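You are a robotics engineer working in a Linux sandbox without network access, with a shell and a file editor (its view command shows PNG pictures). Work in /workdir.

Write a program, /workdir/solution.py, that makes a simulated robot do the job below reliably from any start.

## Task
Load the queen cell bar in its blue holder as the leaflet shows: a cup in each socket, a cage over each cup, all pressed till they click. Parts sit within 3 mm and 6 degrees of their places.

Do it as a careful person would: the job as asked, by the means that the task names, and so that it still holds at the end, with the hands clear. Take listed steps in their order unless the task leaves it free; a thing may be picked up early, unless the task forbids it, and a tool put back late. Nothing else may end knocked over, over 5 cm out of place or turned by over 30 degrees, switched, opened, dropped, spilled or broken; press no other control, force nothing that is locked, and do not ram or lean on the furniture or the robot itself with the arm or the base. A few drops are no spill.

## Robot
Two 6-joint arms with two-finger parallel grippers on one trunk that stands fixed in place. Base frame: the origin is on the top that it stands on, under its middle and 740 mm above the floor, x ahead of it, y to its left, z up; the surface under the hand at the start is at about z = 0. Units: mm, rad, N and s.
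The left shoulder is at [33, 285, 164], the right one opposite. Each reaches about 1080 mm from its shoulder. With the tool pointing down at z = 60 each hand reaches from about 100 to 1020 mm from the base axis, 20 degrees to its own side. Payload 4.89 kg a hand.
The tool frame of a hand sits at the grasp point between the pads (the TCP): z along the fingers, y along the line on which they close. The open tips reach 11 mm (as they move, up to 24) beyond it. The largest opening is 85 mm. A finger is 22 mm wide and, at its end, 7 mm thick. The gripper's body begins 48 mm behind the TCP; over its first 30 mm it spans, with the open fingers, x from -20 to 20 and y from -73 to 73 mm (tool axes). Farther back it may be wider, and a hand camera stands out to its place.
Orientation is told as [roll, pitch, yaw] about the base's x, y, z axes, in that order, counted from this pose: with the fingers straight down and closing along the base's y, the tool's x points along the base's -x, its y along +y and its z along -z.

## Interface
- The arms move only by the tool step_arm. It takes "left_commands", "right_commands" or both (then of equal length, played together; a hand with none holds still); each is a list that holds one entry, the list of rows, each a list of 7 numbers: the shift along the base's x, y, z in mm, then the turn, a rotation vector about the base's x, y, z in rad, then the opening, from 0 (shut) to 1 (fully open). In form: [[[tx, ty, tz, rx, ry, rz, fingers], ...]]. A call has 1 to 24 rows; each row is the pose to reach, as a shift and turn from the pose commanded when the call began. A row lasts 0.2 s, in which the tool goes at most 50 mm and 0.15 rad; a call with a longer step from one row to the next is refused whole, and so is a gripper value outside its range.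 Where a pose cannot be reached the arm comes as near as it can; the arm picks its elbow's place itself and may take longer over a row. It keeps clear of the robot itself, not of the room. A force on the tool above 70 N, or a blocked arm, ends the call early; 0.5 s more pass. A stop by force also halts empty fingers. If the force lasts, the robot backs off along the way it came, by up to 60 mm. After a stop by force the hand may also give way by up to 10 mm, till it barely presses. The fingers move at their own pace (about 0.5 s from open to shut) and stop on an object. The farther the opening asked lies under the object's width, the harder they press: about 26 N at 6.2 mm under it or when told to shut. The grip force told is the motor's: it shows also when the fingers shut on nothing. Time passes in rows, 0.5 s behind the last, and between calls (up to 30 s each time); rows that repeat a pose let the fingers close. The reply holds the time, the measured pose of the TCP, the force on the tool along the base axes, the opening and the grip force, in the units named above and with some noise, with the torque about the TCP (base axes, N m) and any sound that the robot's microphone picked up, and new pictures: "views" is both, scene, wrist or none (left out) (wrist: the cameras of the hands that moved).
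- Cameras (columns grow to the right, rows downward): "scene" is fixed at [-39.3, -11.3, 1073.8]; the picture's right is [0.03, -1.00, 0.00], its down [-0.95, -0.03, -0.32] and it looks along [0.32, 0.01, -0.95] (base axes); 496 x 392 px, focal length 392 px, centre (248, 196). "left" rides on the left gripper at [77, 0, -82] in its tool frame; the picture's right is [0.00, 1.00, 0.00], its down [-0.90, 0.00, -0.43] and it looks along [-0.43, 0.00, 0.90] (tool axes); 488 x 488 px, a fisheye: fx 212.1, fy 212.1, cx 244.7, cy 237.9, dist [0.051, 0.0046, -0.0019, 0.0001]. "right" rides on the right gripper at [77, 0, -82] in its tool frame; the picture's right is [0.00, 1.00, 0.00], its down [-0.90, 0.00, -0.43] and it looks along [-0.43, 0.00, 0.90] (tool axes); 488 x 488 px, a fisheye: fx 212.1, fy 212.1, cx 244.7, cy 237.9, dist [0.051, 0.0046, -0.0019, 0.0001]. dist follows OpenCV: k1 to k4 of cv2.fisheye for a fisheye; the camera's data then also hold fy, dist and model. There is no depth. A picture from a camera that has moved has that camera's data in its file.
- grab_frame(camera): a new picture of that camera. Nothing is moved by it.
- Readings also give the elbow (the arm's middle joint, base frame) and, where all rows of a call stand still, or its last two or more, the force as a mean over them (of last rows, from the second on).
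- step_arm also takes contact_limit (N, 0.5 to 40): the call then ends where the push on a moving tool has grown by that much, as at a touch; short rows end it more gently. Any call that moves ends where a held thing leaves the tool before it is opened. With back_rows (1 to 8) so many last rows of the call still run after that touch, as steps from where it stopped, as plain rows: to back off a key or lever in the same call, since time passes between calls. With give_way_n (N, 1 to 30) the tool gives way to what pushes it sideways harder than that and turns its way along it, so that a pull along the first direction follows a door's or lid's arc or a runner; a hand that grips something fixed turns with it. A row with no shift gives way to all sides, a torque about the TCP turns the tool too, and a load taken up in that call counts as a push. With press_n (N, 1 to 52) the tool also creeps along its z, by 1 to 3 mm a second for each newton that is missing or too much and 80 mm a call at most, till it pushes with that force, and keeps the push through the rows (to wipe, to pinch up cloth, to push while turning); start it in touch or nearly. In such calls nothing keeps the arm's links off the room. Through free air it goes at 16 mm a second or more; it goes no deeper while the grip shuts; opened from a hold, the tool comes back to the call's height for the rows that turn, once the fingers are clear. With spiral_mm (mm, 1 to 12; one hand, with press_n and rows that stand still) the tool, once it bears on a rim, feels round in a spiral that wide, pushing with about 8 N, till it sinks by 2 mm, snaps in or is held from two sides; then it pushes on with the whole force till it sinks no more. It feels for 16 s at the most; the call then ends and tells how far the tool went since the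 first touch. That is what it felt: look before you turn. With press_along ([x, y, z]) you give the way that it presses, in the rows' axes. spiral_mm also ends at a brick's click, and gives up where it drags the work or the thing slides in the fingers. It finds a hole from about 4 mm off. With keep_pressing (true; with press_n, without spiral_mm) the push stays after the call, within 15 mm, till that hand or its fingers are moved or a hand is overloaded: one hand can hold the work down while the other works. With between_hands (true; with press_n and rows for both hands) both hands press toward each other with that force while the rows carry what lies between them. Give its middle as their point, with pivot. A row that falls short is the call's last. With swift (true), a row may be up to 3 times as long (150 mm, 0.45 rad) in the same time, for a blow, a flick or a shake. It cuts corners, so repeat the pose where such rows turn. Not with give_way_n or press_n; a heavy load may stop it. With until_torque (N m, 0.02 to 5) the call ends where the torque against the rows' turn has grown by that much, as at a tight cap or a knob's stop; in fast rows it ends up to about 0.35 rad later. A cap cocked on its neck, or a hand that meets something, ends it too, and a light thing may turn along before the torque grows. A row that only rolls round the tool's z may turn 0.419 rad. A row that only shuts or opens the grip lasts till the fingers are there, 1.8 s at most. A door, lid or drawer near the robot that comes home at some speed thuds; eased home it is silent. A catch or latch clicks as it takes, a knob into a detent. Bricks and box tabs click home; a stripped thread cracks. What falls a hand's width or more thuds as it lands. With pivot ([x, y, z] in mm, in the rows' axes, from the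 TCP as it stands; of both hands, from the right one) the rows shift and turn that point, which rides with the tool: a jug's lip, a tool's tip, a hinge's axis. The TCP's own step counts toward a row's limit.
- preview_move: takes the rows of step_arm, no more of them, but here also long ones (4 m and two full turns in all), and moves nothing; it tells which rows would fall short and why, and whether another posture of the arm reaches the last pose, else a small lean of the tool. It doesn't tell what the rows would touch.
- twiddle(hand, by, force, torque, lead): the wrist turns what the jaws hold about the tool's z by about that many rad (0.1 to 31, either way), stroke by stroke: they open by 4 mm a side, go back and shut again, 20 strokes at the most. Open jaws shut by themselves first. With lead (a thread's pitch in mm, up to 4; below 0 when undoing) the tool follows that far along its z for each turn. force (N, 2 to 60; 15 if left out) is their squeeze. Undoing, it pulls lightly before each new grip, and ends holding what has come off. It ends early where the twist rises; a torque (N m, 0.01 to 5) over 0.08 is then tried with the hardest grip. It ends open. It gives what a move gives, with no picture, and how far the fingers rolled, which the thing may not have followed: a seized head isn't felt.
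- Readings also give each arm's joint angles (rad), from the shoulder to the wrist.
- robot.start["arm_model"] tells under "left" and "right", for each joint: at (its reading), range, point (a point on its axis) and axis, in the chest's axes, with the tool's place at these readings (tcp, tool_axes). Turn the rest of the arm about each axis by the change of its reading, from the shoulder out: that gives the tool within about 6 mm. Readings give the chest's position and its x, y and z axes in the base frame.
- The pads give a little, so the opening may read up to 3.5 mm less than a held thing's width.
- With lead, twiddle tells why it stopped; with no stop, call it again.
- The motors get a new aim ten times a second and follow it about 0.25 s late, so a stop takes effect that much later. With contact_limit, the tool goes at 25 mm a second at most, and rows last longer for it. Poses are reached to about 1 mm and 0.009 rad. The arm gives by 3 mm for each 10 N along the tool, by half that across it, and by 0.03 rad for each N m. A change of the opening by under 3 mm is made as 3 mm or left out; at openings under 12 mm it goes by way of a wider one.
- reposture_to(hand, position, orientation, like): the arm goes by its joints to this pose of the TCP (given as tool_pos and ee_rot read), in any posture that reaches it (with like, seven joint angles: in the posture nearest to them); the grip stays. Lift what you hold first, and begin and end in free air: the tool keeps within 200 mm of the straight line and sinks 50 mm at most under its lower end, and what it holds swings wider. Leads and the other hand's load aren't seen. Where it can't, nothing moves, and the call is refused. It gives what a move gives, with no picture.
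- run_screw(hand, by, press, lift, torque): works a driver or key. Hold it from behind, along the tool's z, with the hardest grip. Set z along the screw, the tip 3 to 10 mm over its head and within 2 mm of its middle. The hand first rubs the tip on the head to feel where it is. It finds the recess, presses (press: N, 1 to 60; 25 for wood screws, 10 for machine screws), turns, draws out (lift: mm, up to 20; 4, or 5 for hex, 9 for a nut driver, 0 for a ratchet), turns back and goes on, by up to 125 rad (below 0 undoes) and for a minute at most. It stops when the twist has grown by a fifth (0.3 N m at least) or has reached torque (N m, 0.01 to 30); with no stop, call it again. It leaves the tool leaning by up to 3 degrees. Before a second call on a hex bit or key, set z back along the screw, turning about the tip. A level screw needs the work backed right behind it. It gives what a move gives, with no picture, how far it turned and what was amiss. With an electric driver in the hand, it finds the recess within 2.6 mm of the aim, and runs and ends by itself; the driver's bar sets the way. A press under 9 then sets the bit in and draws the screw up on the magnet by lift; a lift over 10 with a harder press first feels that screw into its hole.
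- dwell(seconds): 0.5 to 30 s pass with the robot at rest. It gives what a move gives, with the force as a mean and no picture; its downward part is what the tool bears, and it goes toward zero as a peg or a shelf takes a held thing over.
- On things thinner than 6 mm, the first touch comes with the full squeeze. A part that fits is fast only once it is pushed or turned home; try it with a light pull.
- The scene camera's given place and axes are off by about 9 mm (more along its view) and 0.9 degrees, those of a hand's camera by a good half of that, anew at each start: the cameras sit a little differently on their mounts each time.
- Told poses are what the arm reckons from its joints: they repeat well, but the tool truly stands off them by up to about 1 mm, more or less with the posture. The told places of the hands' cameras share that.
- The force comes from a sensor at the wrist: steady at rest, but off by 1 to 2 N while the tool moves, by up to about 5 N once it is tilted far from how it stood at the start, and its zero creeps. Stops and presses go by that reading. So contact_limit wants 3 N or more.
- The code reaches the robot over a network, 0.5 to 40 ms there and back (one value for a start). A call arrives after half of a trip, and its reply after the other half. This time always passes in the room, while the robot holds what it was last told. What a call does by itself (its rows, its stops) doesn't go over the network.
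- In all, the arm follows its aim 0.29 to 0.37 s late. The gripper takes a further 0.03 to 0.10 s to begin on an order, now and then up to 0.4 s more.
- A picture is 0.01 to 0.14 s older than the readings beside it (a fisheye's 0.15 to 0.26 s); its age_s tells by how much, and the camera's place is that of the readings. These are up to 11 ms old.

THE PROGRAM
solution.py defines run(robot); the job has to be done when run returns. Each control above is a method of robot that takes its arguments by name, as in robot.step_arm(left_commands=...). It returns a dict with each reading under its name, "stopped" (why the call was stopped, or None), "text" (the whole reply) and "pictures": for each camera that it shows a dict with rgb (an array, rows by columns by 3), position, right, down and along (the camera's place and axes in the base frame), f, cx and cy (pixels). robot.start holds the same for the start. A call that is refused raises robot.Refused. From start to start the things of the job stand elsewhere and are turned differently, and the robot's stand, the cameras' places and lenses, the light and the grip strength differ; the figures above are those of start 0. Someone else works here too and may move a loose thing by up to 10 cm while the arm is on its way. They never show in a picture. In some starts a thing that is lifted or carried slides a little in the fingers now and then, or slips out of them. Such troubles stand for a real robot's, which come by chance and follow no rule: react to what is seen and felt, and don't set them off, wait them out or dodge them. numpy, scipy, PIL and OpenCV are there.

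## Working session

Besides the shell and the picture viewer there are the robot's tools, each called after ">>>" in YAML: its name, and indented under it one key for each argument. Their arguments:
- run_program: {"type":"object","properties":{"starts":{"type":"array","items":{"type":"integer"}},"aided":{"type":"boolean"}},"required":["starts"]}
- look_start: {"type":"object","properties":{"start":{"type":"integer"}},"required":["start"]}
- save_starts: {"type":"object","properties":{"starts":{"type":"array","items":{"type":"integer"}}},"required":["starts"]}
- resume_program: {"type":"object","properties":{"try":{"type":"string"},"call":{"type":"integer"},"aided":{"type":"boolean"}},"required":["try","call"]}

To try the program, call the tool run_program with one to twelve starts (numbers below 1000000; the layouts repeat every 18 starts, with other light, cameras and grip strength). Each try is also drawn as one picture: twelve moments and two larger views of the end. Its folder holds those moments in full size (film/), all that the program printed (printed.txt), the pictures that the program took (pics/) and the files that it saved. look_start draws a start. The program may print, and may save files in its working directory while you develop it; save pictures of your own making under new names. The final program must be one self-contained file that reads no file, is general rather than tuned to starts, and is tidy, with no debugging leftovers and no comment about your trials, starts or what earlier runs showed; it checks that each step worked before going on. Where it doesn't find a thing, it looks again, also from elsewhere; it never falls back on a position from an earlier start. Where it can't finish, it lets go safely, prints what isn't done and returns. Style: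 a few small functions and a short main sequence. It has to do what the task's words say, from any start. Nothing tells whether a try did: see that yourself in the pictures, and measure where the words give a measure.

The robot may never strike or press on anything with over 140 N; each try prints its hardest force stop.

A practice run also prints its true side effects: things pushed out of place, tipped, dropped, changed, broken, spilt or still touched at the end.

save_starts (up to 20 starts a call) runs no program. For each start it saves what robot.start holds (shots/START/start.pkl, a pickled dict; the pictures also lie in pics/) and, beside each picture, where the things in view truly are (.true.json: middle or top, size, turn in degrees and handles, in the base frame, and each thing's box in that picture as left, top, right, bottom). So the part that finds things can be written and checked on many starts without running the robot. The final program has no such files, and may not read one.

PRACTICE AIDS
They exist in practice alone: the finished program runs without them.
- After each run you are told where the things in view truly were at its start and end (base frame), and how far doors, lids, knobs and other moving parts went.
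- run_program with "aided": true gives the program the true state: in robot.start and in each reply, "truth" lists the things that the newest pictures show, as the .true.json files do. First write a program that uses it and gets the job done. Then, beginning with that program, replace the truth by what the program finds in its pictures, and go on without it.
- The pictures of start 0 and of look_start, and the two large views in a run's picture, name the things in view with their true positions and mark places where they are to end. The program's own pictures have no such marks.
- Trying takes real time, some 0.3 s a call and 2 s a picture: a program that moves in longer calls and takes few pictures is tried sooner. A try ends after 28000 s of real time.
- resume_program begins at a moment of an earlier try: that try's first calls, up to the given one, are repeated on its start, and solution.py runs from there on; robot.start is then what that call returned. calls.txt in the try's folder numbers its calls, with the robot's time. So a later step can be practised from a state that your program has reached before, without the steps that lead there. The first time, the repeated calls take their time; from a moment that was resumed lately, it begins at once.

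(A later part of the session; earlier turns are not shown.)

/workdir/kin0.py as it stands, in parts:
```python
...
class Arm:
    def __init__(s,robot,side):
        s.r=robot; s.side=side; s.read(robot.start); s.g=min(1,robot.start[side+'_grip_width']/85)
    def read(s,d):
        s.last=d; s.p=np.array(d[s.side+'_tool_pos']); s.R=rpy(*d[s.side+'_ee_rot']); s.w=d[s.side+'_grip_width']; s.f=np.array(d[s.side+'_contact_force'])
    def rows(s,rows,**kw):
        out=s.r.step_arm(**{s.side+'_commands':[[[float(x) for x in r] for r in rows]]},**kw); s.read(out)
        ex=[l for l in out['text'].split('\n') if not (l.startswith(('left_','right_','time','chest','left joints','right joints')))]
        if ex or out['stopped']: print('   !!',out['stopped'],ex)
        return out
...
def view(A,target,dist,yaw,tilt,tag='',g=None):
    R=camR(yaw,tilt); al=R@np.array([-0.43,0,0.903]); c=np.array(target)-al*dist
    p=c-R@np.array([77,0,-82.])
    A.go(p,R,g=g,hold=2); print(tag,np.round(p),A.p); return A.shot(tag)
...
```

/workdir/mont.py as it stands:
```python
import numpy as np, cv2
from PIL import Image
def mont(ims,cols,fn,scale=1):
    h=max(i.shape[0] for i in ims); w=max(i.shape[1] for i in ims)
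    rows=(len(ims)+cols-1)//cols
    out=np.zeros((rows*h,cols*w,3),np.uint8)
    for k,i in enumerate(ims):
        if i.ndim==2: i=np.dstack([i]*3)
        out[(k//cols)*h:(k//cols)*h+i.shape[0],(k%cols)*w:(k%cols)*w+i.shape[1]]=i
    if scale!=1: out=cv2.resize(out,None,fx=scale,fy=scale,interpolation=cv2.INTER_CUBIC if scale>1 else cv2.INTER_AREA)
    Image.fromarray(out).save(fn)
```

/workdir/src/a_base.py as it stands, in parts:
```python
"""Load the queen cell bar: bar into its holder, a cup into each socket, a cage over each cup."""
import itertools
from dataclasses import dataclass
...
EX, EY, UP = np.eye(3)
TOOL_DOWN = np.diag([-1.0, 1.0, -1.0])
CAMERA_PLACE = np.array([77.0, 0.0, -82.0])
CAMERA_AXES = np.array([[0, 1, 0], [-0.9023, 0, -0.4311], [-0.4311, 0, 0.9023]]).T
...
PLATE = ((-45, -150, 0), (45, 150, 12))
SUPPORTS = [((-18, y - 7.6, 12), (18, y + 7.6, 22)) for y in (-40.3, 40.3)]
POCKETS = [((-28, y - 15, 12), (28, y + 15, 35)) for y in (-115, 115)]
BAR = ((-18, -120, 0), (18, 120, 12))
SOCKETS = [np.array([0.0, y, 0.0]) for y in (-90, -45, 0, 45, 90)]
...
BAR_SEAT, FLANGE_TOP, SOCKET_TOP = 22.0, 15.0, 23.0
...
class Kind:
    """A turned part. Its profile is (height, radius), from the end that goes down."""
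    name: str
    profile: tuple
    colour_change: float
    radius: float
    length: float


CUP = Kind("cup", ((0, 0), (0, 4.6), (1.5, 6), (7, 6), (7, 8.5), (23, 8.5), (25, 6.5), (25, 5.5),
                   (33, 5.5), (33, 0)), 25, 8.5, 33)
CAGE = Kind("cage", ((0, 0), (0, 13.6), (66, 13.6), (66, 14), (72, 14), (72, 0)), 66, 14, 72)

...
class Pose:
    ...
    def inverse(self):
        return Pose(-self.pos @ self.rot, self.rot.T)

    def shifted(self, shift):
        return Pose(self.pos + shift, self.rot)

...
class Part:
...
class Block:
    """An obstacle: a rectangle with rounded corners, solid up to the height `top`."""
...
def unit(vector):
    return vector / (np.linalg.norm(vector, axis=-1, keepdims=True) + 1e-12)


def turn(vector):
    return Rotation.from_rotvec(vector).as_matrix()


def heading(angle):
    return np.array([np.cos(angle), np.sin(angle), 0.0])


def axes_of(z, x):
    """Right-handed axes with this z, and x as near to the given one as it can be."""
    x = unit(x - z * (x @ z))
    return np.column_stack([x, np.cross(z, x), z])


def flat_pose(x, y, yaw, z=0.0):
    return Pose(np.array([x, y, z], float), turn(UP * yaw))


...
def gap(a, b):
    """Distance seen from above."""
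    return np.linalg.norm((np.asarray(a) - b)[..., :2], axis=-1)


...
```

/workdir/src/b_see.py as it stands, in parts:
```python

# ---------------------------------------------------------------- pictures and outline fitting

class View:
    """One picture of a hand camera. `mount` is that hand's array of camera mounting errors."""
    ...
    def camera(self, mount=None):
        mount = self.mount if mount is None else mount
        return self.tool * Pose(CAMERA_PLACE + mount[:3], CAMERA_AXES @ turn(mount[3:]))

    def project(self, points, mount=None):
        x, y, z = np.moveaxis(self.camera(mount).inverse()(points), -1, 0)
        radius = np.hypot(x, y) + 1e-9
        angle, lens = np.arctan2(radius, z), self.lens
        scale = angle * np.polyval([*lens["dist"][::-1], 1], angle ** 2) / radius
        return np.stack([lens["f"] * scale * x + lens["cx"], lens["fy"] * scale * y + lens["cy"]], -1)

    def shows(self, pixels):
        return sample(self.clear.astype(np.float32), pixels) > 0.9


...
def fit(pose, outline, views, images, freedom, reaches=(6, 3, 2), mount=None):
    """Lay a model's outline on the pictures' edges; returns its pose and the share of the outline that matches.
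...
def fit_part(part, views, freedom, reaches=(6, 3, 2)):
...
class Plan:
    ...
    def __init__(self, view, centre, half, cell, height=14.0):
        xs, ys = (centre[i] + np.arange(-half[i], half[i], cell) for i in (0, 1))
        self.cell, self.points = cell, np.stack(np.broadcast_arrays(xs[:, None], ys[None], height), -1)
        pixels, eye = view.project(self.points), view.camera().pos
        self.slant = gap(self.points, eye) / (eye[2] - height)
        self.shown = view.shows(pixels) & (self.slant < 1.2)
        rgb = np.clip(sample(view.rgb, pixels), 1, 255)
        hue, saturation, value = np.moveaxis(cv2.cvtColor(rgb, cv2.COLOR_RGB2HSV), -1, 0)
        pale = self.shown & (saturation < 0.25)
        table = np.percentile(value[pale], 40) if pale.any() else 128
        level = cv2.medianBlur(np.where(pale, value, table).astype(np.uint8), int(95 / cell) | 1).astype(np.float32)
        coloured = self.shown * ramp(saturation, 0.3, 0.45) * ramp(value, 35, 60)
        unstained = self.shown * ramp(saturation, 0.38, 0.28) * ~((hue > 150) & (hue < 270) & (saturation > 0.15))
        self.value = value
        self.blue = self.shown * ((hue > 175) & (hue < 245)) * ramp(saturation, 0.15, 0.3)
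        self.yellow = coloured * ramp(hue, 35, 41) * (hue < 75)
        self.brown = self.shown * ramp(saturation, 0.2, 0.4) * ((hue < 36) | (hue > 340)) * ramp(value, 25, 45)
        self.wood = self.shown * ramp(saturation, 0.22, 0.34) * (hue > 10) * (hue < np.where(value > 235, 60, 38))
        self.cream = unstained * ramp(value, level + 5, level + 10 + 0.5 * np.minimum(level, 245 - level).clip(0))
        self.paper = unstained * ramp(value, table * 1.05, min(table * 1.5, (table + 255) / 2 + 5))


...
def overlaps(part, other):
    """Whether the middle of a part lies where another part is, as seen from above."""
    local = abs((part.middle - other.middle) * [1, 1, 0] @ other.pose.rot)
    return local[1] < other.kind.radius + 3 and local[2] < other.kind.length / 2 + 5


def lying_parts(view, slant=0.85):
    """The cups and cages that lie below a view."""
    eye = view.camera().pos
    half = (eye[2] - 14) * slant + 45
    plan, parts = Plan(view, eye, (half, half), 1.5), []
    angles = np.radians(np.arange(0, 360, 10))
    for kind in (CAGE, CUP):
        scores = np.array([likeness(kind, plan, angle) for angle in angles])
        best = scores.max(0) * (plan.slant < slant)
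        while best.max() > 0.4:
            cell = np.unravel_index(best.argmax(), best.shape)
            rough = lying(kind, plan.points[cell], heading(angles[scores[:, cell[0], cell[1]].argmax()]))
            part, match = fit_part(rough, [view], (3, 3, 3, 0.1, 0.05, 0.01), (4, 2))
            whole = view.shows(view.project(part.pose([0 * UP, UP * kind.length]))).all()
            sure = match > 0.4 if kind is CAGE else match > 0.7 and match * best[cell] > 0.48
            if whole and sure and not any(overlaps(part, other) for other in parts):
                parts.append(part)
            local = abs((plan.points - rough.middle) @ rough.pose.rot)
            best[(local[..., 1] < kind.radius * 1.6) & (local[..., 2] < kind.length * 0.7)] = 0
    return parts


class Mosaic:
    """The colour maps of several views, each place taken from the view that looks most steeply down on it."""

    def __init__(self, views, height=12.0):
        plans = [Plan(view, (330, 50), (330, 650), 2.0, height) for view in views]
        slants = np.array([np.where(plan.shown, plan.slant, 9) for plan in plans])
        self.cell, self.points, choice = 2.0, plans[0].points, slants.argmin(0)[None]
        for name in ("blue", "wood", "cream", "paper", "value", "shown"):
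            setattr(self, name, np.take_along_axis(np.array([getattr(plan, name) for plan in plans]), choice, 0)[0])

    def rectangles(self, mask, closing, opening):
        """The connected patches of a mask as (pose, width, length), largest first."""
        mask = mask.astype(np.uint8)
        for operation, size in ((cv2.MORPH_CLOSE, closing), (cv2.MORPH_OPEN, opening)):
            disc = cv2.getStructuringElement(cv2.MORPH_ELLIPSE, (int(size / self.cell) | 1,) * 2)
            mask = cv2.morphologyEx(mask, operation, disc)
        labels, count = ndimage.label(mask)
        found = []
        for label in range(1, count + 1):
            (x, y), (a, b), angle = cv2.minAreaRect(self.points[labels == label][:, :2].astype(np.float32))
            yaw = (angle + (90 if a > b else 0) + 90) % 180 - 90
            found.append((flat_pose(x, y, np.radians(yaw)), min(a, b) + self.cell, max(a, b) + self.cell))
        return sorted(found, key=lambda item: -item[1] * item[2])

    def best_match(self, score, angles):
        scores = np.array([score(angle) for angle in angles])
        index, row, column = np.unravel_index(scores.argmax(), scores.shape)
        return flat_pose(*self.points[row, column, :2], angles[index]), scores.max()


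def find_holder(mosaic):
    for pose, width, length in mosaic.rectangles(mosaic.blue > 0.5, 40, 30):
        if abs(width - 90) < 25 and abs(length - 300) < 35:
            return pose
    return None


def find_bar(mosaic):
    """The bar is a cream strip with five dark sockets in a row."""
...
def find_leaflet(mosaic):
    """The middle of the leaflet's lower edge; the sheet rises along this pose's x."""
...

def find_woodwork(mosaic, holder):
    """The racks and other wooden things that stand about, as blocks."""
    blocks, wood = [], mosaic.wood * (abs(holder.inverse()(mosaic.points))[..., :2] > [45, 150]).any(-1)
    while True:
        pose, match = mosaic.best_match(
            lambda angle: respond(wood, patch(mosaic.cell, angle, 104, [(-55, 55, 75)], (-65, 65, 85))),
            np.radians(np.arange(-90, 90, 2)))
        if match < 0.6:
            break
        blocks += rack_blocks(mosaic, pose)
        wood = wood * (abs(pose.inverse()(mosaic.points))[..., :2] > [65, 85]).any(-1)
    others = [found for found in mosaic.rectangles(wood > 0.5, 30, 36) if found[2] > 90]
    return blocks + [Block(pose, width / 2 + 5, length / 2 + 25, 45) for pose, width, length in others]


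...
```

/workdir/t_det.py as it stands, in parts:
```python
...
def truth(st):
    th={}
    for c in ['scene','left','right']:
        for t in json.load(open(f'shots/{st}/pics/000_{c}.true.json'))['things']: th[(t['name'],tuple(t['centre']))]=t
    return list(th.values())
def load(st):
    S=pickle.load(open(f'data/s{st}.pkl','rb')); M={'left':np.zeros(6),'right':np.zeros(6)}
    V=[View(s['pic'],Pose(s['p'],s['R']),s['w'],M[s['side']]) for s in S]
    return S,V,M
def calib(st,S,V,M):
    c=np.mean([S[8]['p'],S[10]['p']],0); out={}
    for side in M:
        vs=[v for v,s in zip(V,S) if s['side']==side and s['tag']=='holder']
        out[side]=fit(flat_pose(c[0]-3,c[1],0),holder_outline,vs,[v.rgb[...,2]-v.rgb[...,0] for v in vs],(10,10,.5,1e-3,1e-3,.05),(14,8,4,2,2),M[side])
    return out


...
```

View /workdir/v/a.png

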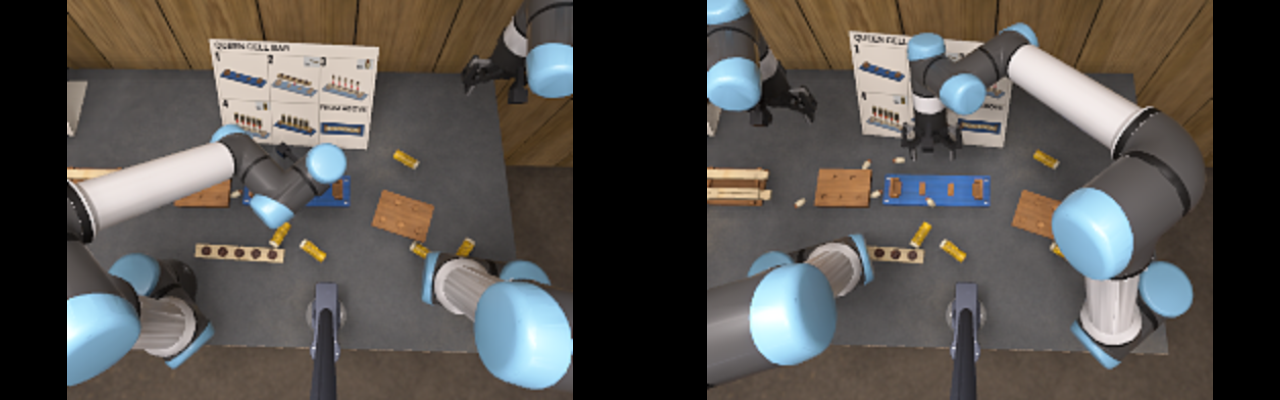

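```bash
cd /workdir && cat > src/c_move.py <<'E'


# ---------------------------------------------------------------- the hands

class Setback(Exception):
    """A step did not go as planned."""


def finger_depth(opening):
    """How far the fingertips reach beyond the TCP."""
    return np.sqrt(57.5 ** 2 - (opening / 2 - 5.5) ** 2) - 33


@functools.lru_cache(None)
def hand_shape(opening):
    """Balls (x, y, z, radius) in the tool frame that cover the fingers, the gripper and the camera."""
    half, tip = opening / 2, finger_depth(opening)
    ends = [(x, 0) for x in (-11, -5.5, 0, 5.5, 11)]
    edges = [(x, back) for x in (-11, 11) for back in (7, 14, 21, 28)]
    finger = [(x, half + y, tip - back, 0) for x, back in ends + edges for y in (0, 7)]
    finger += [(x, half + y, tip - back, 7) for x, y, back in
               ((-7, 8, 35), (7, 8, 35), (-13, 7, 44), (13, 7, 44), (-7, 25, 50), (7, 25, 50), (0, 17, 43))]
    finger += [(0, half / 2 + 40, tip / 2 - 62, 12), (0, 58, -72, 12), (-12, 20, -60, 12), (12, 20, -60, 12)]
    body = [(0, 0, -98, 42), (0, 0, -140, 42), (0, 0, -190, 46), (0, 0, -WRIST, 62), (82, 0, -92, 26)]
    return np.vstack([finger, np.array(finger) * [1, -1, 1, 1], body])


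def angle_between(a, b):
    return Rotation.from_matrix(a.rot @ b.rot.T).magnitude()


def subdivided(waypoints, shift=45.0, spin=0.11):
    """Poses along the waypoints, after the first, no farther apart than `shift` and `spin`."""
    poses = []
    for a, b in zip(waypoints, waypoints[1:]):
        vector = Rotation.from_matrix(b.rot @ a.rot.T).as_rotvec()
        count = int(max(np.linalg.norm(b.pos - a.pos) / shift, np.linalg.norm(vector) / spin)) + 1
        poses += [Pose(a.pos + (b.pos - a.pos) * t, turn(vector * t) @ a.rot) for t in np.arange(1, count + 1) / count]
    return poses


def at_height(pose, height):
    return pose.shifted(UP * (height - pose.pos[2]))


class Arm:
    def __init__(self, robot, side):
        self.robot, self.side, self.sign = robot, side, 1 if side == "left" else -1
        self.base = np.array(robot.start["arm_model"][side]["point"][0], float)
        self.rest = Pose(np.array([450.0, 480.0 * self.sign, 330.0]), TOOL_DOWN)
        self.mount, self.opening = np.zeros(6), 85.0
        self.read(robot.start)

    def read(self, reply):
        rot = Rotation.from_euler("xyz", reply[self.side + "_ee_rot"]).as_matrix() @ TOOL_DOWN
        self.pose = Pose(np.array(reply[self.side + "_tool_pos"], float), rot)
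        self.width = reply[self.side + "_grip_width"]
        self.force = np.array(reply[self.side + "_contact_force"], float)

    def wrist_axes(self, pose):
        """The axes of the fourth and the fifth joint when the tool has this place and direction."""
        x, y, _ = pose(-WRIST * UP) - self.base
        azimuth = np.arctan2(y, x) + self.sign * np.arcsin(min(1, 134 / np.hypot(x, y)))
        fourth = heading(azimuth + self.sign * np.pi / 2)
        return fourth, unit(self.sign * np.cross(pose.axis, fourth))

    def twist(self, pose):
        """The angle of the last joint."""
        x, y, _ = self.wrist_axes(pose)[1] @ pose.rot
        return np.arctan2(y, -x)

    def slack(self, pose):
        """Roughly how many mm a pose lies within the reach of this arm; negative outside it."""
        wrist = pose(-WRIST * UP)
        own, other = gap(wrist, self.base), gap(wrist, self.base * [1, -1, 1])
        sideways = abs(self.wrist_axes(pose)[0] @ pose.axis)
        return min(own - 260, other - 270, 800 - own, 100 * (2.95 - abs(self.twist(pose))), 300 * (0.88 - sideways))

    def shape(self, pose, openings, load=()):
        """Balls in the base frame that cover hand, wrist and load."""
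        balls = np.vstack([*(hand_shape(round(opening)) for opening in openings), *load])
        fourth, fifth = self.wrist_axes(pose)
        knuckle = pose(-WRIST * UP) - 100 * fifth
        return np.vstack([np.column_stack([pose(balls[:, :3]), balls[:, 3]]),
                          [*knuckle, 62], [*(knuckle + 127 * fourth), 62]])

    def swing(self, start, goal):
        """Waypoints that take the wrist round the arm's base and keep the last joint within its range."""
        def state(pose):
            x, y, _ = pose(-WRIST * UP) - self.base
            return np.array([np.hypot(x, y), np.arctan2(y, x), pose.pos[2], self.twist(pose), *pose.axis])

        count = int(max(np.linalg.norm(goal.pos - start.pos) / 80, abs(state(goal) - state(start))[3:].max() / 0.4))
        waypoints = []
        for radius, azimuth, height, twist, *axis in np.linspace(state(start), state(goal), count + 2)[1:-1]:
            axis = unit(np.array(axis))
            pose = at_height(Pose(self.base + radius * heading(azimuth) + WRIST * axis, axes_of(axis, EX)), height)
            waypoints.append(Pose(pose.pos, pose.rot @ turn(UP * (self.twist(pose) - twist))))
        return waypoints + [goal]

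    def commands(self, poses):
        rows, spin = [], np.zeros(3)
        for pose in poses:
            short = Rotation.from_matrix(pose.rot @ self.pose.rot.T).as_rotvec()
            spin = min(short, short - 2 * np.pi * unit(short), key=lambda vector: np.linalg.norm(vector - spin))
            rows.append([*map(float, pose.pos - self.pose.pos), *map(float, spin), float(self.opening) / 85])
        return {self.side + "_commands": [rows]}

    def can_follow(self, waypoints):
        picks = np.unique(np.linspace(0, len(waypoints) - 1, 24).round().astype(int))
        try:
            reply = self.robot.preview_move(**self.commands([waypoints[i] for i in picks]))
        except self.robot.Refused:
            return False
        return "every row is in reach" in reply["text"]

    def step(self, poses, **options):
        reply = self.robot.step_arm(**self.commands(poses), **options)
        self.read(reply)
        return reply

    def move(self, *waypoints, pace=45.0):
        """Go through free air."""
        poses = subdivided([self.pose, *waypoints], pace)
        for first in range(0, len(poses), 20):
            chunk = poses[first:first + 20]
            stopped = self.step(chunk)["stopped"]
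            if stopped or np.linalg.norm(self.pose.pos - chunk[-1].pos) > 8 or angle_between(self.pose, chunk[-1]) > 0.08:
                raise Setback(f"the {self.side} arm did not get there: {stopped or 'out of reach'}")

    def settle(self, goal, point, tolerance=0.3):
        """Bring a point of the tool frame closely to where it lies when the tool is at the goal."""
        for _ in range(5):
            if np.linalg.norm(self.pose(point) - goal(point)) < tolerance:
                return
            self.step([Pose(goal(point) - self.pose.rot @ point, self.pose.rot)] * 2)

    def lower(self, depth, force=5.0, pace=1.0):
        """Go straight down until something is touched; tells whether that happened."""
        poses = subdivided([self.pose, self.pose.shifted(-UP * depth)], pace)
        return any(self.step(poses[first:first + 24], contact_limit=force)["stopped"] for first in range(0, len(poses), 24))

    def grip(self, opening):
        self.opening = np.clip(opening, 0, 85)
        self.step([self.pose] * 3)

    def look(self):
        self.step([self.pose])
        picture = self.robot.grab_frame(camera=self.side)["pictures"][self.side]
        return View(picture, self.pose, self.width, self.mount)
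E
sed -i 's/^import itertools/import functools\nimport itertools/; s/^TOOL_DOWN = .*/&\nWRIST = 242.0/' src/a_base.py
python - <<'E'
import pickle
exec(open('/workdir/src/a_base.py').read()+open('/workdir/src/b_see.py').read()+open('/workdir/src/c_move.py').read())
np.set_printoptions(precision=2,suppress=True,linewidth=170)
class R: start=pickle.load(open('/workdir/shots/0/start.pkl','rb'))
for s in('left','right'):
    a=Arm(R,s); print(a.base,a.wrist_axes(a.pose),a.twist(a.pose),R.start[s+'_joint angles'][-1],a.slack(a.pose)); print(a.shape(a.pose,[85])[-3:], np.array(R.start['arm_model'][s]['point'])[-3:])
    g=Pose(np.array([300,0,200.]),turn(UP*2.0)@turn(EY*.7)@TOOL_DOWN)
    print([round(a.twist(p),2) for p in a.swing(a.pose,g)], [round(angle_between(p,q),2) for p,q in zip([a.pose]+a.swing(a.pose,g),a.swing(a.pose,g))])
print(finger_depth(85),finger_depth(17),finger_depth(0),hand_shape(17).shape)
E
```

```text
[ 60. 420.   0.] (array([0.2 , 0.98, 0.  ]), array([ 0.98, -0.2 ,  0.  ])) -0.19878551055199295 0.199 261.73258475966395
[[446.3  189.84 439.    26.  ]
 [430.23 209.55 589.    62.  ]
 [455.06 334.1  589.    62.  ]] [[455.1 334.  424.9]
 [430.2 209.5 424.9]
 [528.3 189.9 324.9]]
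[np.float64(0.03), np.float64(0.23), np.float64(0.43), np.float64(0.61), np.float64(0.77), np.float64(0.94), np.float64(-2.7)] [0.31, 0.29, 0.28, 0.27, 0.27, 0.26, 2.71]
[  60. -420.    0.] (array([-0.13, -0.99,  0.  ]), array([ 0.99, -0.13, -0.  ])) -0.12805458395339053 -0.127 138.94205984177592
[[ 367.8  -334.78  444.4    26.  ]
 [ 350.62 -322.31  594.43   62.  ]
 [ 334.4  -448.27  594.43   62.  ]] [[ 334.6 -448.1  430.6]
 [ 350.7 -322.1  430.6]
 [ 449.8 -334.7  330.5]]
[np.float64(0.48), np.float64(1.07), np.float64(1.68), np.float64(2.32), np.float64(-0.83)] [0.4, 0.38, 0.38, 0.39, 2.84]
11.014202253363628 24.421685799008024 24.23635208501674 (79, 4)
```

```bash
cd /workdir && sed -i 's/turn(UP \* (self.twist(pose) - twist))/turn(UP * (twist - self.twist(pose)))/' src/c_move.py
cat > src/d_plan.py <<'E'


# ---------------------------------------------------------------- what stands where, and how to get at it

class Obstacles:
    def __init__(self, blocks):
        self.places = np.array([block.pose.pos for block in blocks])
        self.axes = np.array([block.pose.rot for block in blocks])
        self.sizes = np.array([(block.half_x, block.half_y, block.top, block.corner) for block in blocks], float)

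    def clearance(self, balls):
        """The least room round these balls; heights are known best, so room above a block counts threefold."""
        local = (balls[:, :3] - self.places[:, None]) @ self.axes
        half_x, half_y, top, corner = self.sizes.T[..., None]
        x, y = abs(local[..., 0]) - half_x + corner, abs(local[..., 1]) - half_y + corner
        beside = np.hypot(x.clip(0), y.clip(0)) + np.maximum(x, y).clip(None, 0) - corner - balls[:, 3]
        return np.maximum(beside, 3 * (local[..., 2] - top - balls[:, 3])).min()


def box_block(pose, box):
    low, high = np.array(box, float)
    return Block(Pose(pose((low + high) / 2 * [1, 1, 0]), pose.rot), *(high - low)[:2] / 2, high[2])


def post(pose, radius, top):
    return Block(pose, radius, radius, top, radius)


def part_block(part):
    kind = part.kind
    if abs(part.pose.axis[2]) > 0.8:
        return post(Pose(part.middle, np.eye(3)), kind.radius, kind.length / 2)
    return Block(Pose(part.middle, part.pose.rot[:, [1, 2, 0]]), kind.radius, kind.length / 2, kind.radius, 2)


def bar_blocks(bar):
    return [box_block(bar, BAR)] + [post(bar.shifted(bar.rot @ socket), 11, SOCKET_TOP) for socket in SOCKETS]


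def leaflet_block(edge):
    return Block(edge * Pose(np.array([93.0, 0, 133]), turn(-EY * np.radians(55))), 170, 220, 15)


@dataclass(eq=False)
class Grasp:
    """The tool's pose in the frame of the thing that it takes; `cost` counts against it like lacking room."""
    tool: Pose
    width: float
    opening: float
    cost: float = 0.0


def pinch(toward, across, width, corner):
    """The tool pointing `toward`, closing along `across`, with the lowest corner of its pads at `corner`."""
    rot = np.column_stack([np.cross(across, toward), across, toward])
    return Pose(corner - rot @ [11 * np.sign(round(rot[0, 0] * -1, 3)), 0, finger_depth(width)], rot)


def slanted(pitch, roll=0.0):
    """Both ways round, the directions (toward, across) of a tool that leans from a thing's x towards its z."""
    rot = turn(UP * np.radians(roll)) @ turn(-EY * np.radians(pitch))
    return [(rot @ -EX, rot @ EY * way) for way in (1, -1)]


def setting_grasps(kind):
    """Grasps that lean towards a lying part's top, so that it can be turned upright and set in its socket."""
    width = 2 * kind.radius
    grasps = []
    for pitch, margin in itertools.product((45, 35, 55, 25), (7, 4)):
        heights = (5.5 + 22 * np.cos(np.radians(pitch)),) if kind is CUP else (46, 56, 36)
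        for (way, (toward, across)), (rank, height) in itertools.product(enumerate(slanted(pitch)), enumerate(heights)):
            corner = np.array([-7 if kind is CUP else -10, 0, height])
            grasps.append(Grasp(pinch(toward, across, width, corner), width, width + 2 * margin,
                                abs(pitch - 45) / 20 + way + rank / 4))
    return grasps


def shifting_grasps(kind):
    """All manner of grasps that will do for moving a lying part to another place."""
    width, middle, grasps = 2 * kind.radius, kind.length / 2, []
    depths = (7, 4.5, 2.5) if kind is CUP else (10, 6, 3)
    places = (16, 11, 21) if kind is CUP else (36, 24, 48, 14, 58)
    for pitch, roll, depth, place, margin in itertools.product((0, 22, -22, 45, -45), (0, 20, -20), depths, places, (7, 3.5)):
        cost = abs(pitch) / 40 + abs(roll) / 12 + (depths[0] - depth) / 3 + abs(place - places[0]) / 12
        corner = turn(UP * np.radians(roll)) @ [-depth, 0, place]
        grasps += [Grasp(pinch(*way, width, corner), width, width + 2 * margin, cost) for way in slanted(pitch, roll)]
    for lean, depth, aside, way in itertools.product((0, 22, -22, 45, -45), depths, (0, 6, -6), (1, -1)):
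        tool = pinch(turn(UP * np.radians(lean)) @ -EX, UP * way, kind.length, np.array([-depth, aside, middle]))
        grasps.append(Grasp(tool, kind.length, kind.length + 13, 1 + abs(lean) / 40 + (depths[0] - depth + abs(aside)) / 3))
    return grasps


def bar_grasps():
    """Grasps across the bar's width, in a frame that lies on the bar like that of a lying part."""
    to_bar = Pose(np.zeros(3), np.array([[0, -1, 0], [0, 0, -1], [1, 0, 0]], float))
    grasps = []
    for pitch, place, margin in itertools.product((0, 15, -15, 30, -30, 45, -45), range(-60, 61, 15), (9, 5)):
        cost = abs(pitch) / 15 + abs(place) / 25
        grasps += [Grasp(to_bar * pinch(*way, 36, np.array([2, 0, place])), 36, 36 + 2 * margin, cost) for way in slanted(pitch)]
    return grasps


@dataclass(eq=False)
class Move:
    """A way to take a thing from where it lies to a goal."""
    merit: float
    arm: Arm
    thing: object
    grasp: Grasp
    goal: Pose


def room(arm, obstacles, tool, openings, enough=6.0):
    slack = arm.slack(tool)
    if slack < 0:
        return -99.0
    return min(obstacles.clearance(arm.shape(tool, openings)), enough) + min(slack, 80) / 80 - 1


def moves(arms, obstacles, thing, grasps, goals, least):
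    """The moves that leave at least so much room at both ends."""
    found = []
    for arm in arms:
        picks = [(room(arm, obstacles, thing.pose * grasp.tool, (grasp.opening, grasp.width)), grasp) for grasp in grasps]
        picks = sorted([(space - grasp.cost, grasp) for space, grasp in picks if space > least], key=lambda pick: -pick[0])
        for (merit, grasp), goal in itertools.product(picks[:8], goals):
            space = room(arm, obstacles, goal * grasp.tool, (grasp.width + 8, grasp.width))
            if space > least:
                found.append(Move(merit + space, arm, thing, grasp, goal))
    return found


def route(arm, obstacles, start, goal, load=()):
    """Waypoints straight up, across at the lowest clear height, and straight down to the goal."""
    for height in (130, 170, 210, 270, 340):
        height = max(height, start.pos[2], goal.pos[2])
        across = [at_height(start, height), *arm.swing(at_height(start, height), at_height(goal, height))]
        shapes = (arm.shape(pose, (arm.opening,), load) for pose in subdivided(across, 25.0))
        if all(obstacles.clearance(balls + [0, 0, -15, 0]) > 20 for balls in shapes):
            break
    return across + [goal]
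E
cat > src/dev.py <<'E'


import builtins, pickle, time, traceback, os
_log = open("log.txt", "w")
np.set_printoptions(precision=2, suppress=True, linewidth=200)
def log(*a):
    builtins.print(*a, file=_log, flush=True)
_shots = []
_look = Arm.look
def _dev_look(self):
    v = _look(self)
    _shots.append(dict(pic=v.lens, p=v.tool.pos, R=v.tool.rot, w=self.width, side=self.side, mount=self.mount.copy(), truth=getattr(self.robot, "last_truth", None)))
    pickle.dump(_shots[-1], open("shot%03d.pkl" % (len(_shots) - 1), "wb"))
    log("  shot", len(_shots) - 1, self.side, v.tool.pos)
    return v
Arm.look = _dev_look
class Spy:
    def __init__(s, r): s.r = r; s.start = r.start; s.Refused = r.Refused; s.n = 0
    def __getattr__(s, name):
        f = getattr(s.r, name)
        def call(**kw):
            s.n += 1
            o = f(**kw)
            if "truth" in o and name == "grab_frame": s.last_truth = o["truth"]
            if name == "preview_move":
                if "every row is in reach" not in o["text"]: log("  #%d preview" % s.n, o["text"][:150].replace("\n", " "))
            elif name != "grab_frame":
                side = "left" if "left_commands" in kw else "right"
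                ex = [l for l in o["text"].split("\n") if not l.startswith(("left_", "right_", "time", "chest", "left joints", "right joints"))]
                opts = {k: v for k, v in kw.items() if "commands" not in k}
                if ex or opts or o["stopped"]:
                    log("  #%d t%.0f" % (s.n, o["time"]), opts, o[side + "_tool_pos"], "F", o[side + "_contact_force"], "w", o[side + "_grip_width"], ex)
            return o
        return call
_run = run
def run(robot):
    try:
        _run(Spy(robot))
    except Exception:
        log(traceback.format_exc()); builtins.print(traceback.format_exc()[-600:])
E
cat > build.sh <<'E'
#!/bin/sh
# build.sh [extra files...]: concatenates the parts into solution.py
cd /workdir && cat src/a_base.py src/b_see.py src/c_move.py src/d_plan.py src/e_job.py "$@" > solution.py && python -m pyflakes solution.py 2>/dev/null | head; python -c "import ast;ast.parse(open('/workdir/solution.py').read())"; wc -l solution.py
E
chmod +x build.sh
```

```text
(no output)
```

```bash
cd /workdir && python - <<'E'
import re
s=open('src/b_see.py').read()
s=s.replace('''class Mosaic:''','''def slant(view, point):
    eye = view.camera().pos
    return gap(point, eye) / (eye[2] - point[2])


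def shows_whole(view, part):
    return view.shows(view.project(part.pose([0 * UP, UP * part.kind.length]))).all()


def located(part, views):
    """The part fitted in the views that see it best, and how well it matches. It may lie higher than guessed."""
    views = sorted((view for view in views if shows_whole(view, part)), key=lambda view: slant(view, part.middle))[:3]
    if not views:
        return part, 0.0
    sight, trials = part.middle - views[0].camera().pos, []
    for rise in (0, 6, 12):
        pose = part.pose.shifted(sight * (part.kind.radius + rise - part.middle[2]) / sight[2])
        trial, match = fit_part(Part(part.kind, pose), views, (3, 3, 1.5, 0.1, 0.08, 0.01), (5, 3, 2))
        trials.append((trial, match - rise / 400))
    return max(trials, key=lambda trial: trial[1])


class Mosaic:''')
s=s.replace('''            whole = view.shows(view.project(part.pose([0 * UP, UP * kind.length]))).all()
''','').replace('if whole and sure and','if sure and shows_whole(view, part) and')
s=s.replace("def lying_parts(view, slant=0.85):","def lying_parts(view, widest=0.85):").replace("(eye[2] - 14) * slant + 45","(eye[2] - 14) * widest + 45").replace("(plan.slant < slant)","(plan.slant < widest)")
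s=s.replace('''(hue < np.where(value > 235, 60, 38))
''','''(hue < np.where(value > 235, 60, 38))
        self.wood *= value > 0.5 * table
''')
open('src/b_see.py','w').write(s)
E
cat > t_loc.py <<'E'
from t_det import *
for st in map(int,sys.argv[1:]):
    S,V,M=load(st); o=calib(st,S,V,M); TT=truth(st); T=[t for t in TT if t['name'] in('roller cage','queen cell cup')]
    bar=[t for t in TT if t['name']=='cell bar'][0]; bp=flat_pose(*bar['centre'][:2],np.radians(bar['yaw']-90)).inverse()
    t0=time.time(); g=[p for v in V[:8] for p in lying_parts(v)]; t1=time.time()
    f=sorted([located(p,V) for p in g],key=lambda x:-x[1]); parts=[]
    for p,m in f:
        l=abs(bp(p.middle))
        if l[0]<18 and l[1]<120: continue
        if not any(overlaps(p,q) for q,_ in parts): parts.append((p,m))
    out=[]
    for p,m in parts:
        d=[np.linalg.norm(p.middle-t['centre']) if p.kind.name in t['name'] else 99 for t in T]; t=T[int(np.argmin(d))]
        out.append('%s%.2f:%.0f/%.0f'%(p.kind.name[1],m,gap(p.middle,t['centre']),p.middle[2]-t['centre'][2]))
    mo=Mosaic(V[:8])
    print(st,'%.0f+%.0fs'%(t1-t0,time.time()-t1),len(T),' '.join(out),[(*b.pose.pos[:2].astype(int).tolist(),) for b in find_woodwork(mo,o['left'][0]) if b.top==45])
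E
(python t_loc.py 1 3 9 10 12 > /tmp/a.txt 2>&1 & python t_loc.py 13 14 15 16 17 > /tmp/b.txt 2>&1; wait); cat /tmp/a.txt /tmp/b.txt
```

```text
1 8+2s 10 u0.96:0/-2 u0.88:1/0 u0.85:0/1 a0.83:1/-0 u0.82:1/-0 u0.81:0/4 a0.81:2/-1 a0.81:1/-1 a0.78:2/-1 a0.78:2/-1 [(339, 606), (556, -574)]
3 9+2s 10 u0.95:0/-2 u0.95:1/1 u0.94:1/-0 u0.89:1/2 a0.86:0/1 a0.84:1/-0 a0.82:1/0 a0.80:1/4 u0.78:2/4 a0.74:2/-0 [(337, 609), (551, -575)]
9 9+2s 10 u0.93:1/3 u0.92:2/0 a0.91:1/-1 u0.90:0/-0 u0.89:2/-0 a0.84:1/-0 a0.83:1/-1 u0.83:1/2 a0.75:2/-1 a0.59:6/-0 [(291, 572)]
10 9+2s 10 u0.94:1/1 u0.93:0/-0 u0.91:1/-0 u0.88:0/0 a0.87:1/0 a0.85:2/0 a0.83:1/0 a0.83:1/-0 u0.82:1/0 a0.79:0/2 [(292, 632)]
12 8+2s 10 u0.91:1/-0 u0.88:1/1 u0.88:0/3 u0.85:1/1 a0.85:1/0 u0.82:0/0 a0.80:1/1 a0.78:1/1 a0.76:6/0 a0.41:21/-3 [(322, 556)]
13 9+3s 10 u0.92:1/1 a0.90:3/-1 u0.88:0/0 a0.87:1/2 u0.81:1/1 a0.81:2/-1 u0.78:0/0 a0.77:1/0 u0.76:1/1 a0.73:5/-13 [(291, 633)]
14 9+2s 10 u0.95:0/-1 u0.91:1/1 u0.87:1/-0 u0.87:1/1 a0.83:1/-0 a0.82:2/3 a0.80:0/0 a0.80:1/-1 a0.78:5/1 u0.71:5/-12 [(339, 609), (456, -163), (553, -575)]
15 9+2s 10 u0.90:1/0 a0.89:1/1 u0.87:1/-0 u0.86:1/0 a0.85:0/-0 a0.84:0/-1 u0.83:1/5 u0.83:1/0 a0.78:2/1 a0.42:4/-17 [(289, 573)]
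16 9+2s 9 u0.90:1/1 u0.85:467/-11 u0.84:1/-0 u0.83:1/1 u0.82:0/2 a0.82:1/2 a0.75:1/-1 a0.72:1/-0 a0.67:2/0 a0.55:5/-5 [(289, 630)]
17 8+2s 10 u0.92:0/0 u0.89:2/1 u0.89:1/1 a0.87:2/1 a0.86:2/0 u0.86:2/-2 a0.85:1/-4 a0.84:2/-0 u0.83:1/-0 a0.83:2/1 [(339, 603), (552, -574)]
```

```bash
cd /workdir && python - <<'E'
s=open('src/b_see.py').read()
s=s.replace('''def find_woodwork(mosaic, holder):''','''def find_woodwork(mosaic, holder, parts):''')
s=s.replace('''    others = [found for found''','''    for part in parts:
        wood = wood * (gap(mosaic.points, part.middle) > part.kind.length / 2)
    others = [found for found''')
open('src/b_see.py','w').write(s)
s=open('src/a_base.py').read()
s=s.replace('''@dataclass(eq=False)
class Block:''','''@dataclass(eq=False)
class Bar:
    pose: Pose

    @property
    def middle(self):
        return self.pose(UP * 12)


@dataclass(eq=False)
class Block:''')
s=s.replace("    colour_change: float\n","    colour_change: float\n    seat: float\n").replace("(33, 5.5), (33, 0)), 25, 8.5, 33)","(33, 5.5), (33, 0)), 25, 16, 8.5, 33)").replace("(72, 0)), 66, 14, 72)","(72, 0)), 66, 15, 14, 72)")
s=s.replace('''Its profile is (height, radius), from the end that goes down."""''','''Its profile is (height, radius) from the end that goes down; `seat` is that end's height on the bar."""''')
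open('src/a_base.py','w').write(s)
s=open('src/d_plan.py').read()
a=s.index('def part_block'); b=s.index('def leaflet_block')
s=s[:a]+'''def blocks_of(thing):
    pose = thing.pose
    if isinstance(thing, Bar):
        return [box_block(pose, BAR)] + [post(Pose(pose(socket), pose.rot), 11, SOCKET_TOP) for socket in SOCKETS]
    radius, half = thing.kind.radius, thing.kind.length / 2
    if abs(pose.axis[2]) > 0.8:
        return [post(Pose(thing.middle, np.eye(3)), radius, half)]
    return [Block(Pose(thing.middle, pose.rot[:, [1, 2, 0]]), radius, half, radius, 2)]


def load_shape(thing, grasp):
    """Balls in the tool frame that cover a held thing."""
    if isinstance(thing, Bar):
        points, radius = [(0, y, 12) for y in range(-110, 111, 20)], 22
    else:
        points, radius = np.outer(np.linspace(0, thing.kind.length, 5), UP), thing.kind.radius
    return [(*point, radius) for point in grasp.tool.inverse()(points)]


'''+s[b:]
open('src/d_plan.py','w').write(s)
E
cat > src/e_job.py <<'E'


class Bench:
    """What the robot knows of the table."""

    def __init__(self, robot):
        self.arms = [Arm(robot, "right"), Arm(robot, "left")]
        self.fixed = [post(flat_pose(0, 0, 0), 2000, 0), post(flat_pose(10, 0, 0), 50, 110)]
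        self.fixed += [post(Pose(arm.base, np.eye(3)), 80, 110) for arm in self.arms]
        self.holder = self.bar = None
        self.furniture, self.loose, self.seated = [], [], []

    def obstacles(self, without=None):
        things = [thing for thing in (self.bar, *self.loose, *self.seated) if thing not in (None, without)]
        return Obstacles(self.fixed + self.furniture + [block for thing in things for block in blocks_of(thing)])

    def park(self, but=None):
        for arm in self.arms:
            if arm is not but and np.linalg.norm(arm.pose.pos - arm.rest.pos) > 20:
                arm.move(*route(arm, self.obstacles(), arm.pose, arm.rest))

    def travel(self, arm, goal, load=()):
        self.park(but=arm)
        arm.move(*route(arm, self.obstacles(), arm.pose, goal, load))

    def views_from(self, arm, poses):
        arm.opening, views = 85.0, []
        for pose in poses:
            self.travel(arm, pose)
            views.append(arm.look())
        return views

    def masks(self, view, part):
        """Whether what looks like a part is rather the bar, what stands on it, or the leaflet."""
        blocks = [block for thing in (self.bar, *self.seated) for block in blocks_of(thing)]
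        sight = np.linspace(view.camera().pos, part.middle, 60)
        return Obstacles(blocks + self.furniture[-1:]).clearance(np.column_stack([sight, np.zeros(60)])) < 0

    def update_parts(self, views):
        """Replace what is known of the loose parts below these views by what the views show."""
        below = [part for part in self.loose if all(shows_whole(v, part) and slant(v, part.middle) < 0.8 for v in views)]
        seen = [part for view in views for part in lying_parts(view) if not self.masks(view, part)]
        parts = []
        for part, match in sorted((located(part, views) for part in below + seen), key=lambda found: -found[1]):
            log("   part", part.kind.name, part.middle, part.pose.axis, round(match, 2))
            if match > 0.4 and not any(overlaps(part, other) for other in parts):
                parts.append(part)
        rest = [part for part in self.loose if part not in below and not any(overlaps(part, new) for new in parts)]
        self.loose = rest + parts


# ---------------------------------------------------------------- looking

def lookout(target, offset, yaw, tilt=0.0):
    """The tool pose that has the target at this offset from the camera, which looks down with a tilt."""
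    rot = turn(UP * yaw) @ turn(EY * (0.4445 - tilt)) @ TOOL_DOWN
    return Pose(target - rot @ (CAMERA_PLACE + CAMERA_AXES @ offset), rot)


def overview(bench):
    views = []
    for arm in bench.arms:
        spots = [(x, 25 + y * arm.sign, 218.0) for x, y in ((487, 355), (310, 355), (267, 115), (487, 115))]
        views += bench.views_from(arm, [Pose(np.array(spot), TOOL_DOWN) for spot in spots])
    return views


def calibrate(bench, arm, holder):
    """Find how the hand's camera sits on its mount, and the holder's exact place, from four views of the holder."""
    spots = ((0, 0, 190), (-60, -np.pi / 2, 190), (0, 0, 270), (60, np.pi / 2, 190))
    views = bench.views_from(arm, [lookout(holder([0, y * arm.sign, 15]), UP * distance, yaw * arm.sign, 0.25)
                                   for y, yaw, distance in spots])
    blueness = [view.rgb[..., 2] - view.rgb[..., 0] for view in views]
    pose, match = fit(holder, holder_outline, views, blueness, (10, 10, 0.5, 1e-3, 1e-3, 0.05), (14, 8, 4, 2, 2), arm.mount)
    log("calibrated", arm.side, pose.pos, arm.mount, match)
    return pose


def survey(bench):
    views = overview(bench)
    if not bench.holder:
        rough = find_holder(Mosaic(views))
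        bench.holders = {arm: calibrate(bench, arm, rough) for arm in bench.arms[::-1]}
        bench.holder = bench.holders[bench.arms[0]]
        bench.fixed += [box_block(bench.holder, box) for box in (PLATE, *SUPPORTS, *POCKETS)]
    mosaic = Mosaic(views)
    if not bench.seated and not getattr(bench, "bar_in", False):
        bench.bar = Bar(find_bar(mosaic))
    bench.furniture = [leaflet_block(find_leaflet(mosaic))]
    bench.loose = []
    bench.update_parts(views)
    bench.furniture = find_woodwork(mosaic, bench.holder, bench.loose) + bench.furniture


def close_views(bench, arm, target, near, distance):
    """Two views of the target from this distance or a little more, with the tool turned as like `near` as can be."""
    obstacles = bench.obstacles()
    pairs = [[lookout(target, np.array([side, -25, distance + more]), yaw) for side in (-40, 40)]
             for more in (0, 40, 80) for yaw in np.radians(range(0, 360, 20))]
    pairs.sort(key=lambda pair: angle_between(pair[0], near) + pair[0].pos[2] / 80)
    bench.park(but=arm)
    for first, second in pairs:
        if all(room(arm, obstacles, pose, (85,), 20) > 15 for pose in (first, second)):
            if arm.can_follow(route(arm, obstacles, arm.pose, first) + [second]):
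                views = bench.views_from(arm, [first])
                arm.move(second)
                return views + [arm.look()]
    raise Setback("there is no place to look from")


def fit_bar(bar, views, freedom):
    return fit(bar.pose, bar_outline, views, [view.rgb for view in views], freedom, (6, 4, 2, 2))


# ---------------------------------------------------------------- handling

def feasible(bench, candidates):
    """The best move that the arm can really follow."""
    for move in sorted(candidates, key=lambda move: -move.merit)[:40]:
        arm, obstacles = move.arm, bench.obstacles()
        bench.park(but=arm)
        pick, place = move.thing.pose * move.grasp.tool, move.goal * move.grasp.tool
        if arm.can_follow(route(arm, obstacles, arm.pose, pick) + route(arm, obstacles, pick, place)):
            log("move", arm.side, round(move.merit, 1), move.thing.middle, "tool", pick.axis, pick.rot[:, 0], "to", move.goal.pos, place.axis, move.grasp.opening)
            return move
    return None


def pick_up(bench, move):
    arm, grasp = move.arm, move.grasp
    tool, tip = move.thing.pose * grasp.tool, UP * finger_depth(grasp.width)
    arm.opening = grasp.opening
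    bench.travel(arm, tool.shifted(UP * 35))
    arm.settle(tool.shifted(UP * 35), tip, 0.5)
    touched = arm.lower(arm.pose(tip)[2] - tool(tip)[2] - 2, 6, 3)
    if touched and arm.pose(tip)[2] > tool(tip)[2] + 4:
        raise Setback("the fingers met something on the way down")
    arm.settle(tool, tip)
    log("  at grasp", arm.pose(tip) - tool(tip), arm.force)
    arm.grip(grasp.width - 8)
    log("  gripped", arm.width, arm.force)
    if abs(arm.width + 1.5 - grasp.width) > 3.5:
        raise Setback("the fingers did not close on the thing")


def carry(bench, move, above):
    arm = move.arm
    goal = (move.goal * move.grasp.tool).shifted(UP * above)
    arm.move(*route(arm, bench.obstacles(move.thing), arm.pose, goal, load_shape(move.thing, move.grasp)))
    return goal


def press(bench, arm, spot, force):
    arm.opening = 0
    tool = Pose(spot + UP * (finger_depth(0) + 8), TOOL_DOWN)
    bench.travel(arm, tool)
    arm.settle(tool, UP * 24)
    arm.lower(20, 4)
    log("  press touch", arm.pose.pos[2] - finger_depth(0) - spot[2], arm.force)
    for f in force:
        arm.step([arm.pose] * 8, press_n=f)
        log("  pressed", f, arm.pose.pos[2] - finger_depth(0) - spot[2], arm.force)
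    arm.move(tool)
    arm.lower(20, 4)
    log("  press touch", arm.pose.pos[2] - finger_depth(0) - spot[2], arm.force)
    arm.move(tool)


def seat_bar(bench):
    def plan(arms):
        goals = [bench.holder * flat_pose(0, 0, yaw, BAR_SEAT) for yaw in (0, np.pi)]
        return feasible(bench, moves(arms, bench.obstacles(bench.bar), bench.bar, bar_grasps(), goals, 1.5))

    move = plan(bench.arms)
    arm = move.arm
    views = close_views(bench, arm, bench.bar.middle, move.thing.pose * move.grasp.tool, 200)
    pose, match = fit_bar(bench.bar, views, (3, 3, 0.5, 0.002, 0.002, 0.03))
    log("bar", bench.bar.pose.pos, pose.pos, pose.rot[:, 1], match)
    bench.bar = Bar(pose)
    bench.update_parts(views)
    bench.holder = bench.holders[arm]
    move = plan([arm])
    pick_up(bench, move)
    goal = carry(bench, move, 20)
    arm.look()
    arm.settle(goal, move.grasp.tool.inverse().pos)
    arm.lower(23, 6)
    log("bar down", arm.pose.pos - goal.pos + UP * 20, arm.force)
    arm.grip(46)
    arm.move(arm.pose.shifted(UP * 50))
    bench.bar, bench.bar_in = Bar(move.goal), True
    for y in (-67.5, 67.5):
        press(bench, arm, move.goal([0, y, 12]), (10, 20, 35))
    bench.bars = {}
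    for arm in bench.arms:
        views = close_views(bench, arm, bench.bar.middle, arm.pose, 170)
        bench.bars[arm], match = fit_bar(bench.bar, views, (3, 3, 2, 0.01, 0.01, 0.03))
        log("seated bar", arm.side, (bench.holders[arm].inverse() * bench.bars[arm]).pos, bench.bars[arm].rot[:, 1], match)


def set_part(bench, kind, socket):
    def plan(arms, parts):
        found = []
        for arm, part in itertools.product(arms, parts):
            goals = [Pose(bench.bars[arm](socket + UP * kind.seat), turn(UP * yaw)) for yaw in np.radians(range(0, 360, 20))]
            found += moves([arm], bench.obstacles(part), part, setting_grasps(kind), goals, 1.5)
        return feasible(bench, found)

    move = plan(bench.arms, [part for part in bench.loose if part.kind is kind])
    arm = move.arm
    bench.update_parts(close_views(bench, arm, move.thing.middle, move.thing.pose * move.grasp.tool, 160))
    move = plan([arm], [part for part in bench.loose if part.kind is kind and gap(part.middle, move.thing.middle) < 15])
    pick_up(bench, move)
    above = 15 if kind is CUP else 42
    goal = carry(bench, move, above)
    arm.look()
    arm.settle(goal, move.grasp.tool.inverse().pos)
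    if kind is CAGE:
        arm.lower(27, 5, 3)
    arm.lower(arm.pose.pos[2] - goal.pos[2] + above + 1, 5)
    log("part down", arm.pose.pos - goal.pos + UP * above, arm.force)
    arm.grip(move.grasp.width + 8)
    arm.look()
    arm.move(arm.pose.shifted(UP * 50))
    bench.loose.remove(move.thing)
    bench.seated.append(Part(kind, move.goal))
    press(bench, arm, move.goal(UP * kind.length), (8, 15, 25, 35))


def run(robot):
    bench = Bench(robot)
    survey(bench)
    seat_bar(bench)
    for kind in (CUP, CAGE):
        for socket in SOCKETS[:2]:
            set_part(bench, kind, socket)
    bench.park()
E
./build.sh src/dev.py
```

```text
1060 solution.py
```

>>> run_program:
  starts: [8]
  aided: true

```text
start 8: the program ran to its end; ended at 229 s after 148 calls; force stops 0; side effects: none; picture: runs/007_start8/film.png
truly, at the start (base frame, mm): cell bar middle [199.0, 84.0, 12.0], turned -96.0 degrees; queen cell cup middle [356.0, 158.0, 9.0], turned -46.0 degrees; roller cage middle [204.0, -192.0, 14.0], turned -160.0 degrees; queen cell cup middle [117.0, 81.0, 9.0], turned 143.0 degrees; roller cage middle [111.0, -26.0, 14.0], turned 153.0 degrees; queen cell cup middle [416.0, 326.0, 9.0], turned -151.0 degrees; roller cage middle [381.0, -348.0, 14.0], turned -140.0 degrees; queen cell cup middle [127.0, 174.0, 9.0], turned -163.0 degrees; roller cage middle [385.0, -208.0, 14.0], turned 15.0 degrees; queen cell cup middle [402.0, 382.0, 9.0], turned -178.0 degrees; roller cage middle [265.0, -164.0, 14.0], turned 116.0 degrees; cell bar leaflet middle [573.0, -60.0, 133.0], turned -88.0 degrees; cage rack middle [303.0, -262.0, 11.0], turned -74.0 degrees; cup rack middle [290.0, 305.0, 10.0], turned -90.0 degrees
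truly, at the end (base frame, mm): cell bar middle [289.0, 40.0, 34.0], turned -90.0 degrees; queen cell cup middle [382.0, -112.0, 11.0], turned -12.0 degrees; roller cage middle [204.0, -192.0, 14.0], turned -160.0 degrees; queen cell cup middle [117.0, 81.0, 9.0], turned 143.0 degrees; roller cage middle [111.0, -26.0, 14.0], turned 153.0 degrees; queen cell cup middle [416.0, 326.0, 9.0], turned -151.0 degrees; roller cage middle [381.0, -348.0, 14.0], turned -140.0 degrees; queen cell cup middle [127.0, 174.0, 9.0], turned -163.0 degrees; roller cage middle [385.0, -208.0, 14.0], turned 15.0 degrees; queen cell cup middle [402.0, 382.0, 9.0], turned -178.0 degrees; roller cage middle [265.0, -164.0, 14.0], turned 116.0 degrees; cage rack middle [303.0, -262.0, 11.0], turned -74.0 degrees; cell bar leaflet middle [573.0, -60.0, 133.0], turned -88.0 degrees; cup rack middle [290.0, 305.0, 10.0], turned -90.0 degrees
 line 998, in set_part
    goal = carry(bench, move, above)
  File "solution.py", line 932, in carry
    arm.move(*route(arm, bench.obstacles(move.thing), arm.pose, goal, load_shape(move.thing, move.grasp)))
    ~~~~~~~~^^^^^^^^^^^^^^^^^^^^^^^^^^^^^^^^^^^^^^^^^^^^^^^^^^^^^^^^^^^^^^^^^^^^^^^^^^^^^^^^^^^^^^^^^^^^^^
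  File "solution.py", line 613, in move
    raise Setback(f"the {self.side} arm did not get there: {stopped or 'out of reach'}")
<run_path>.Setback: the left arm did not get there: stopped in row 20 (left hand): the held thing left the tool; the commanded pose is now the measured one
```

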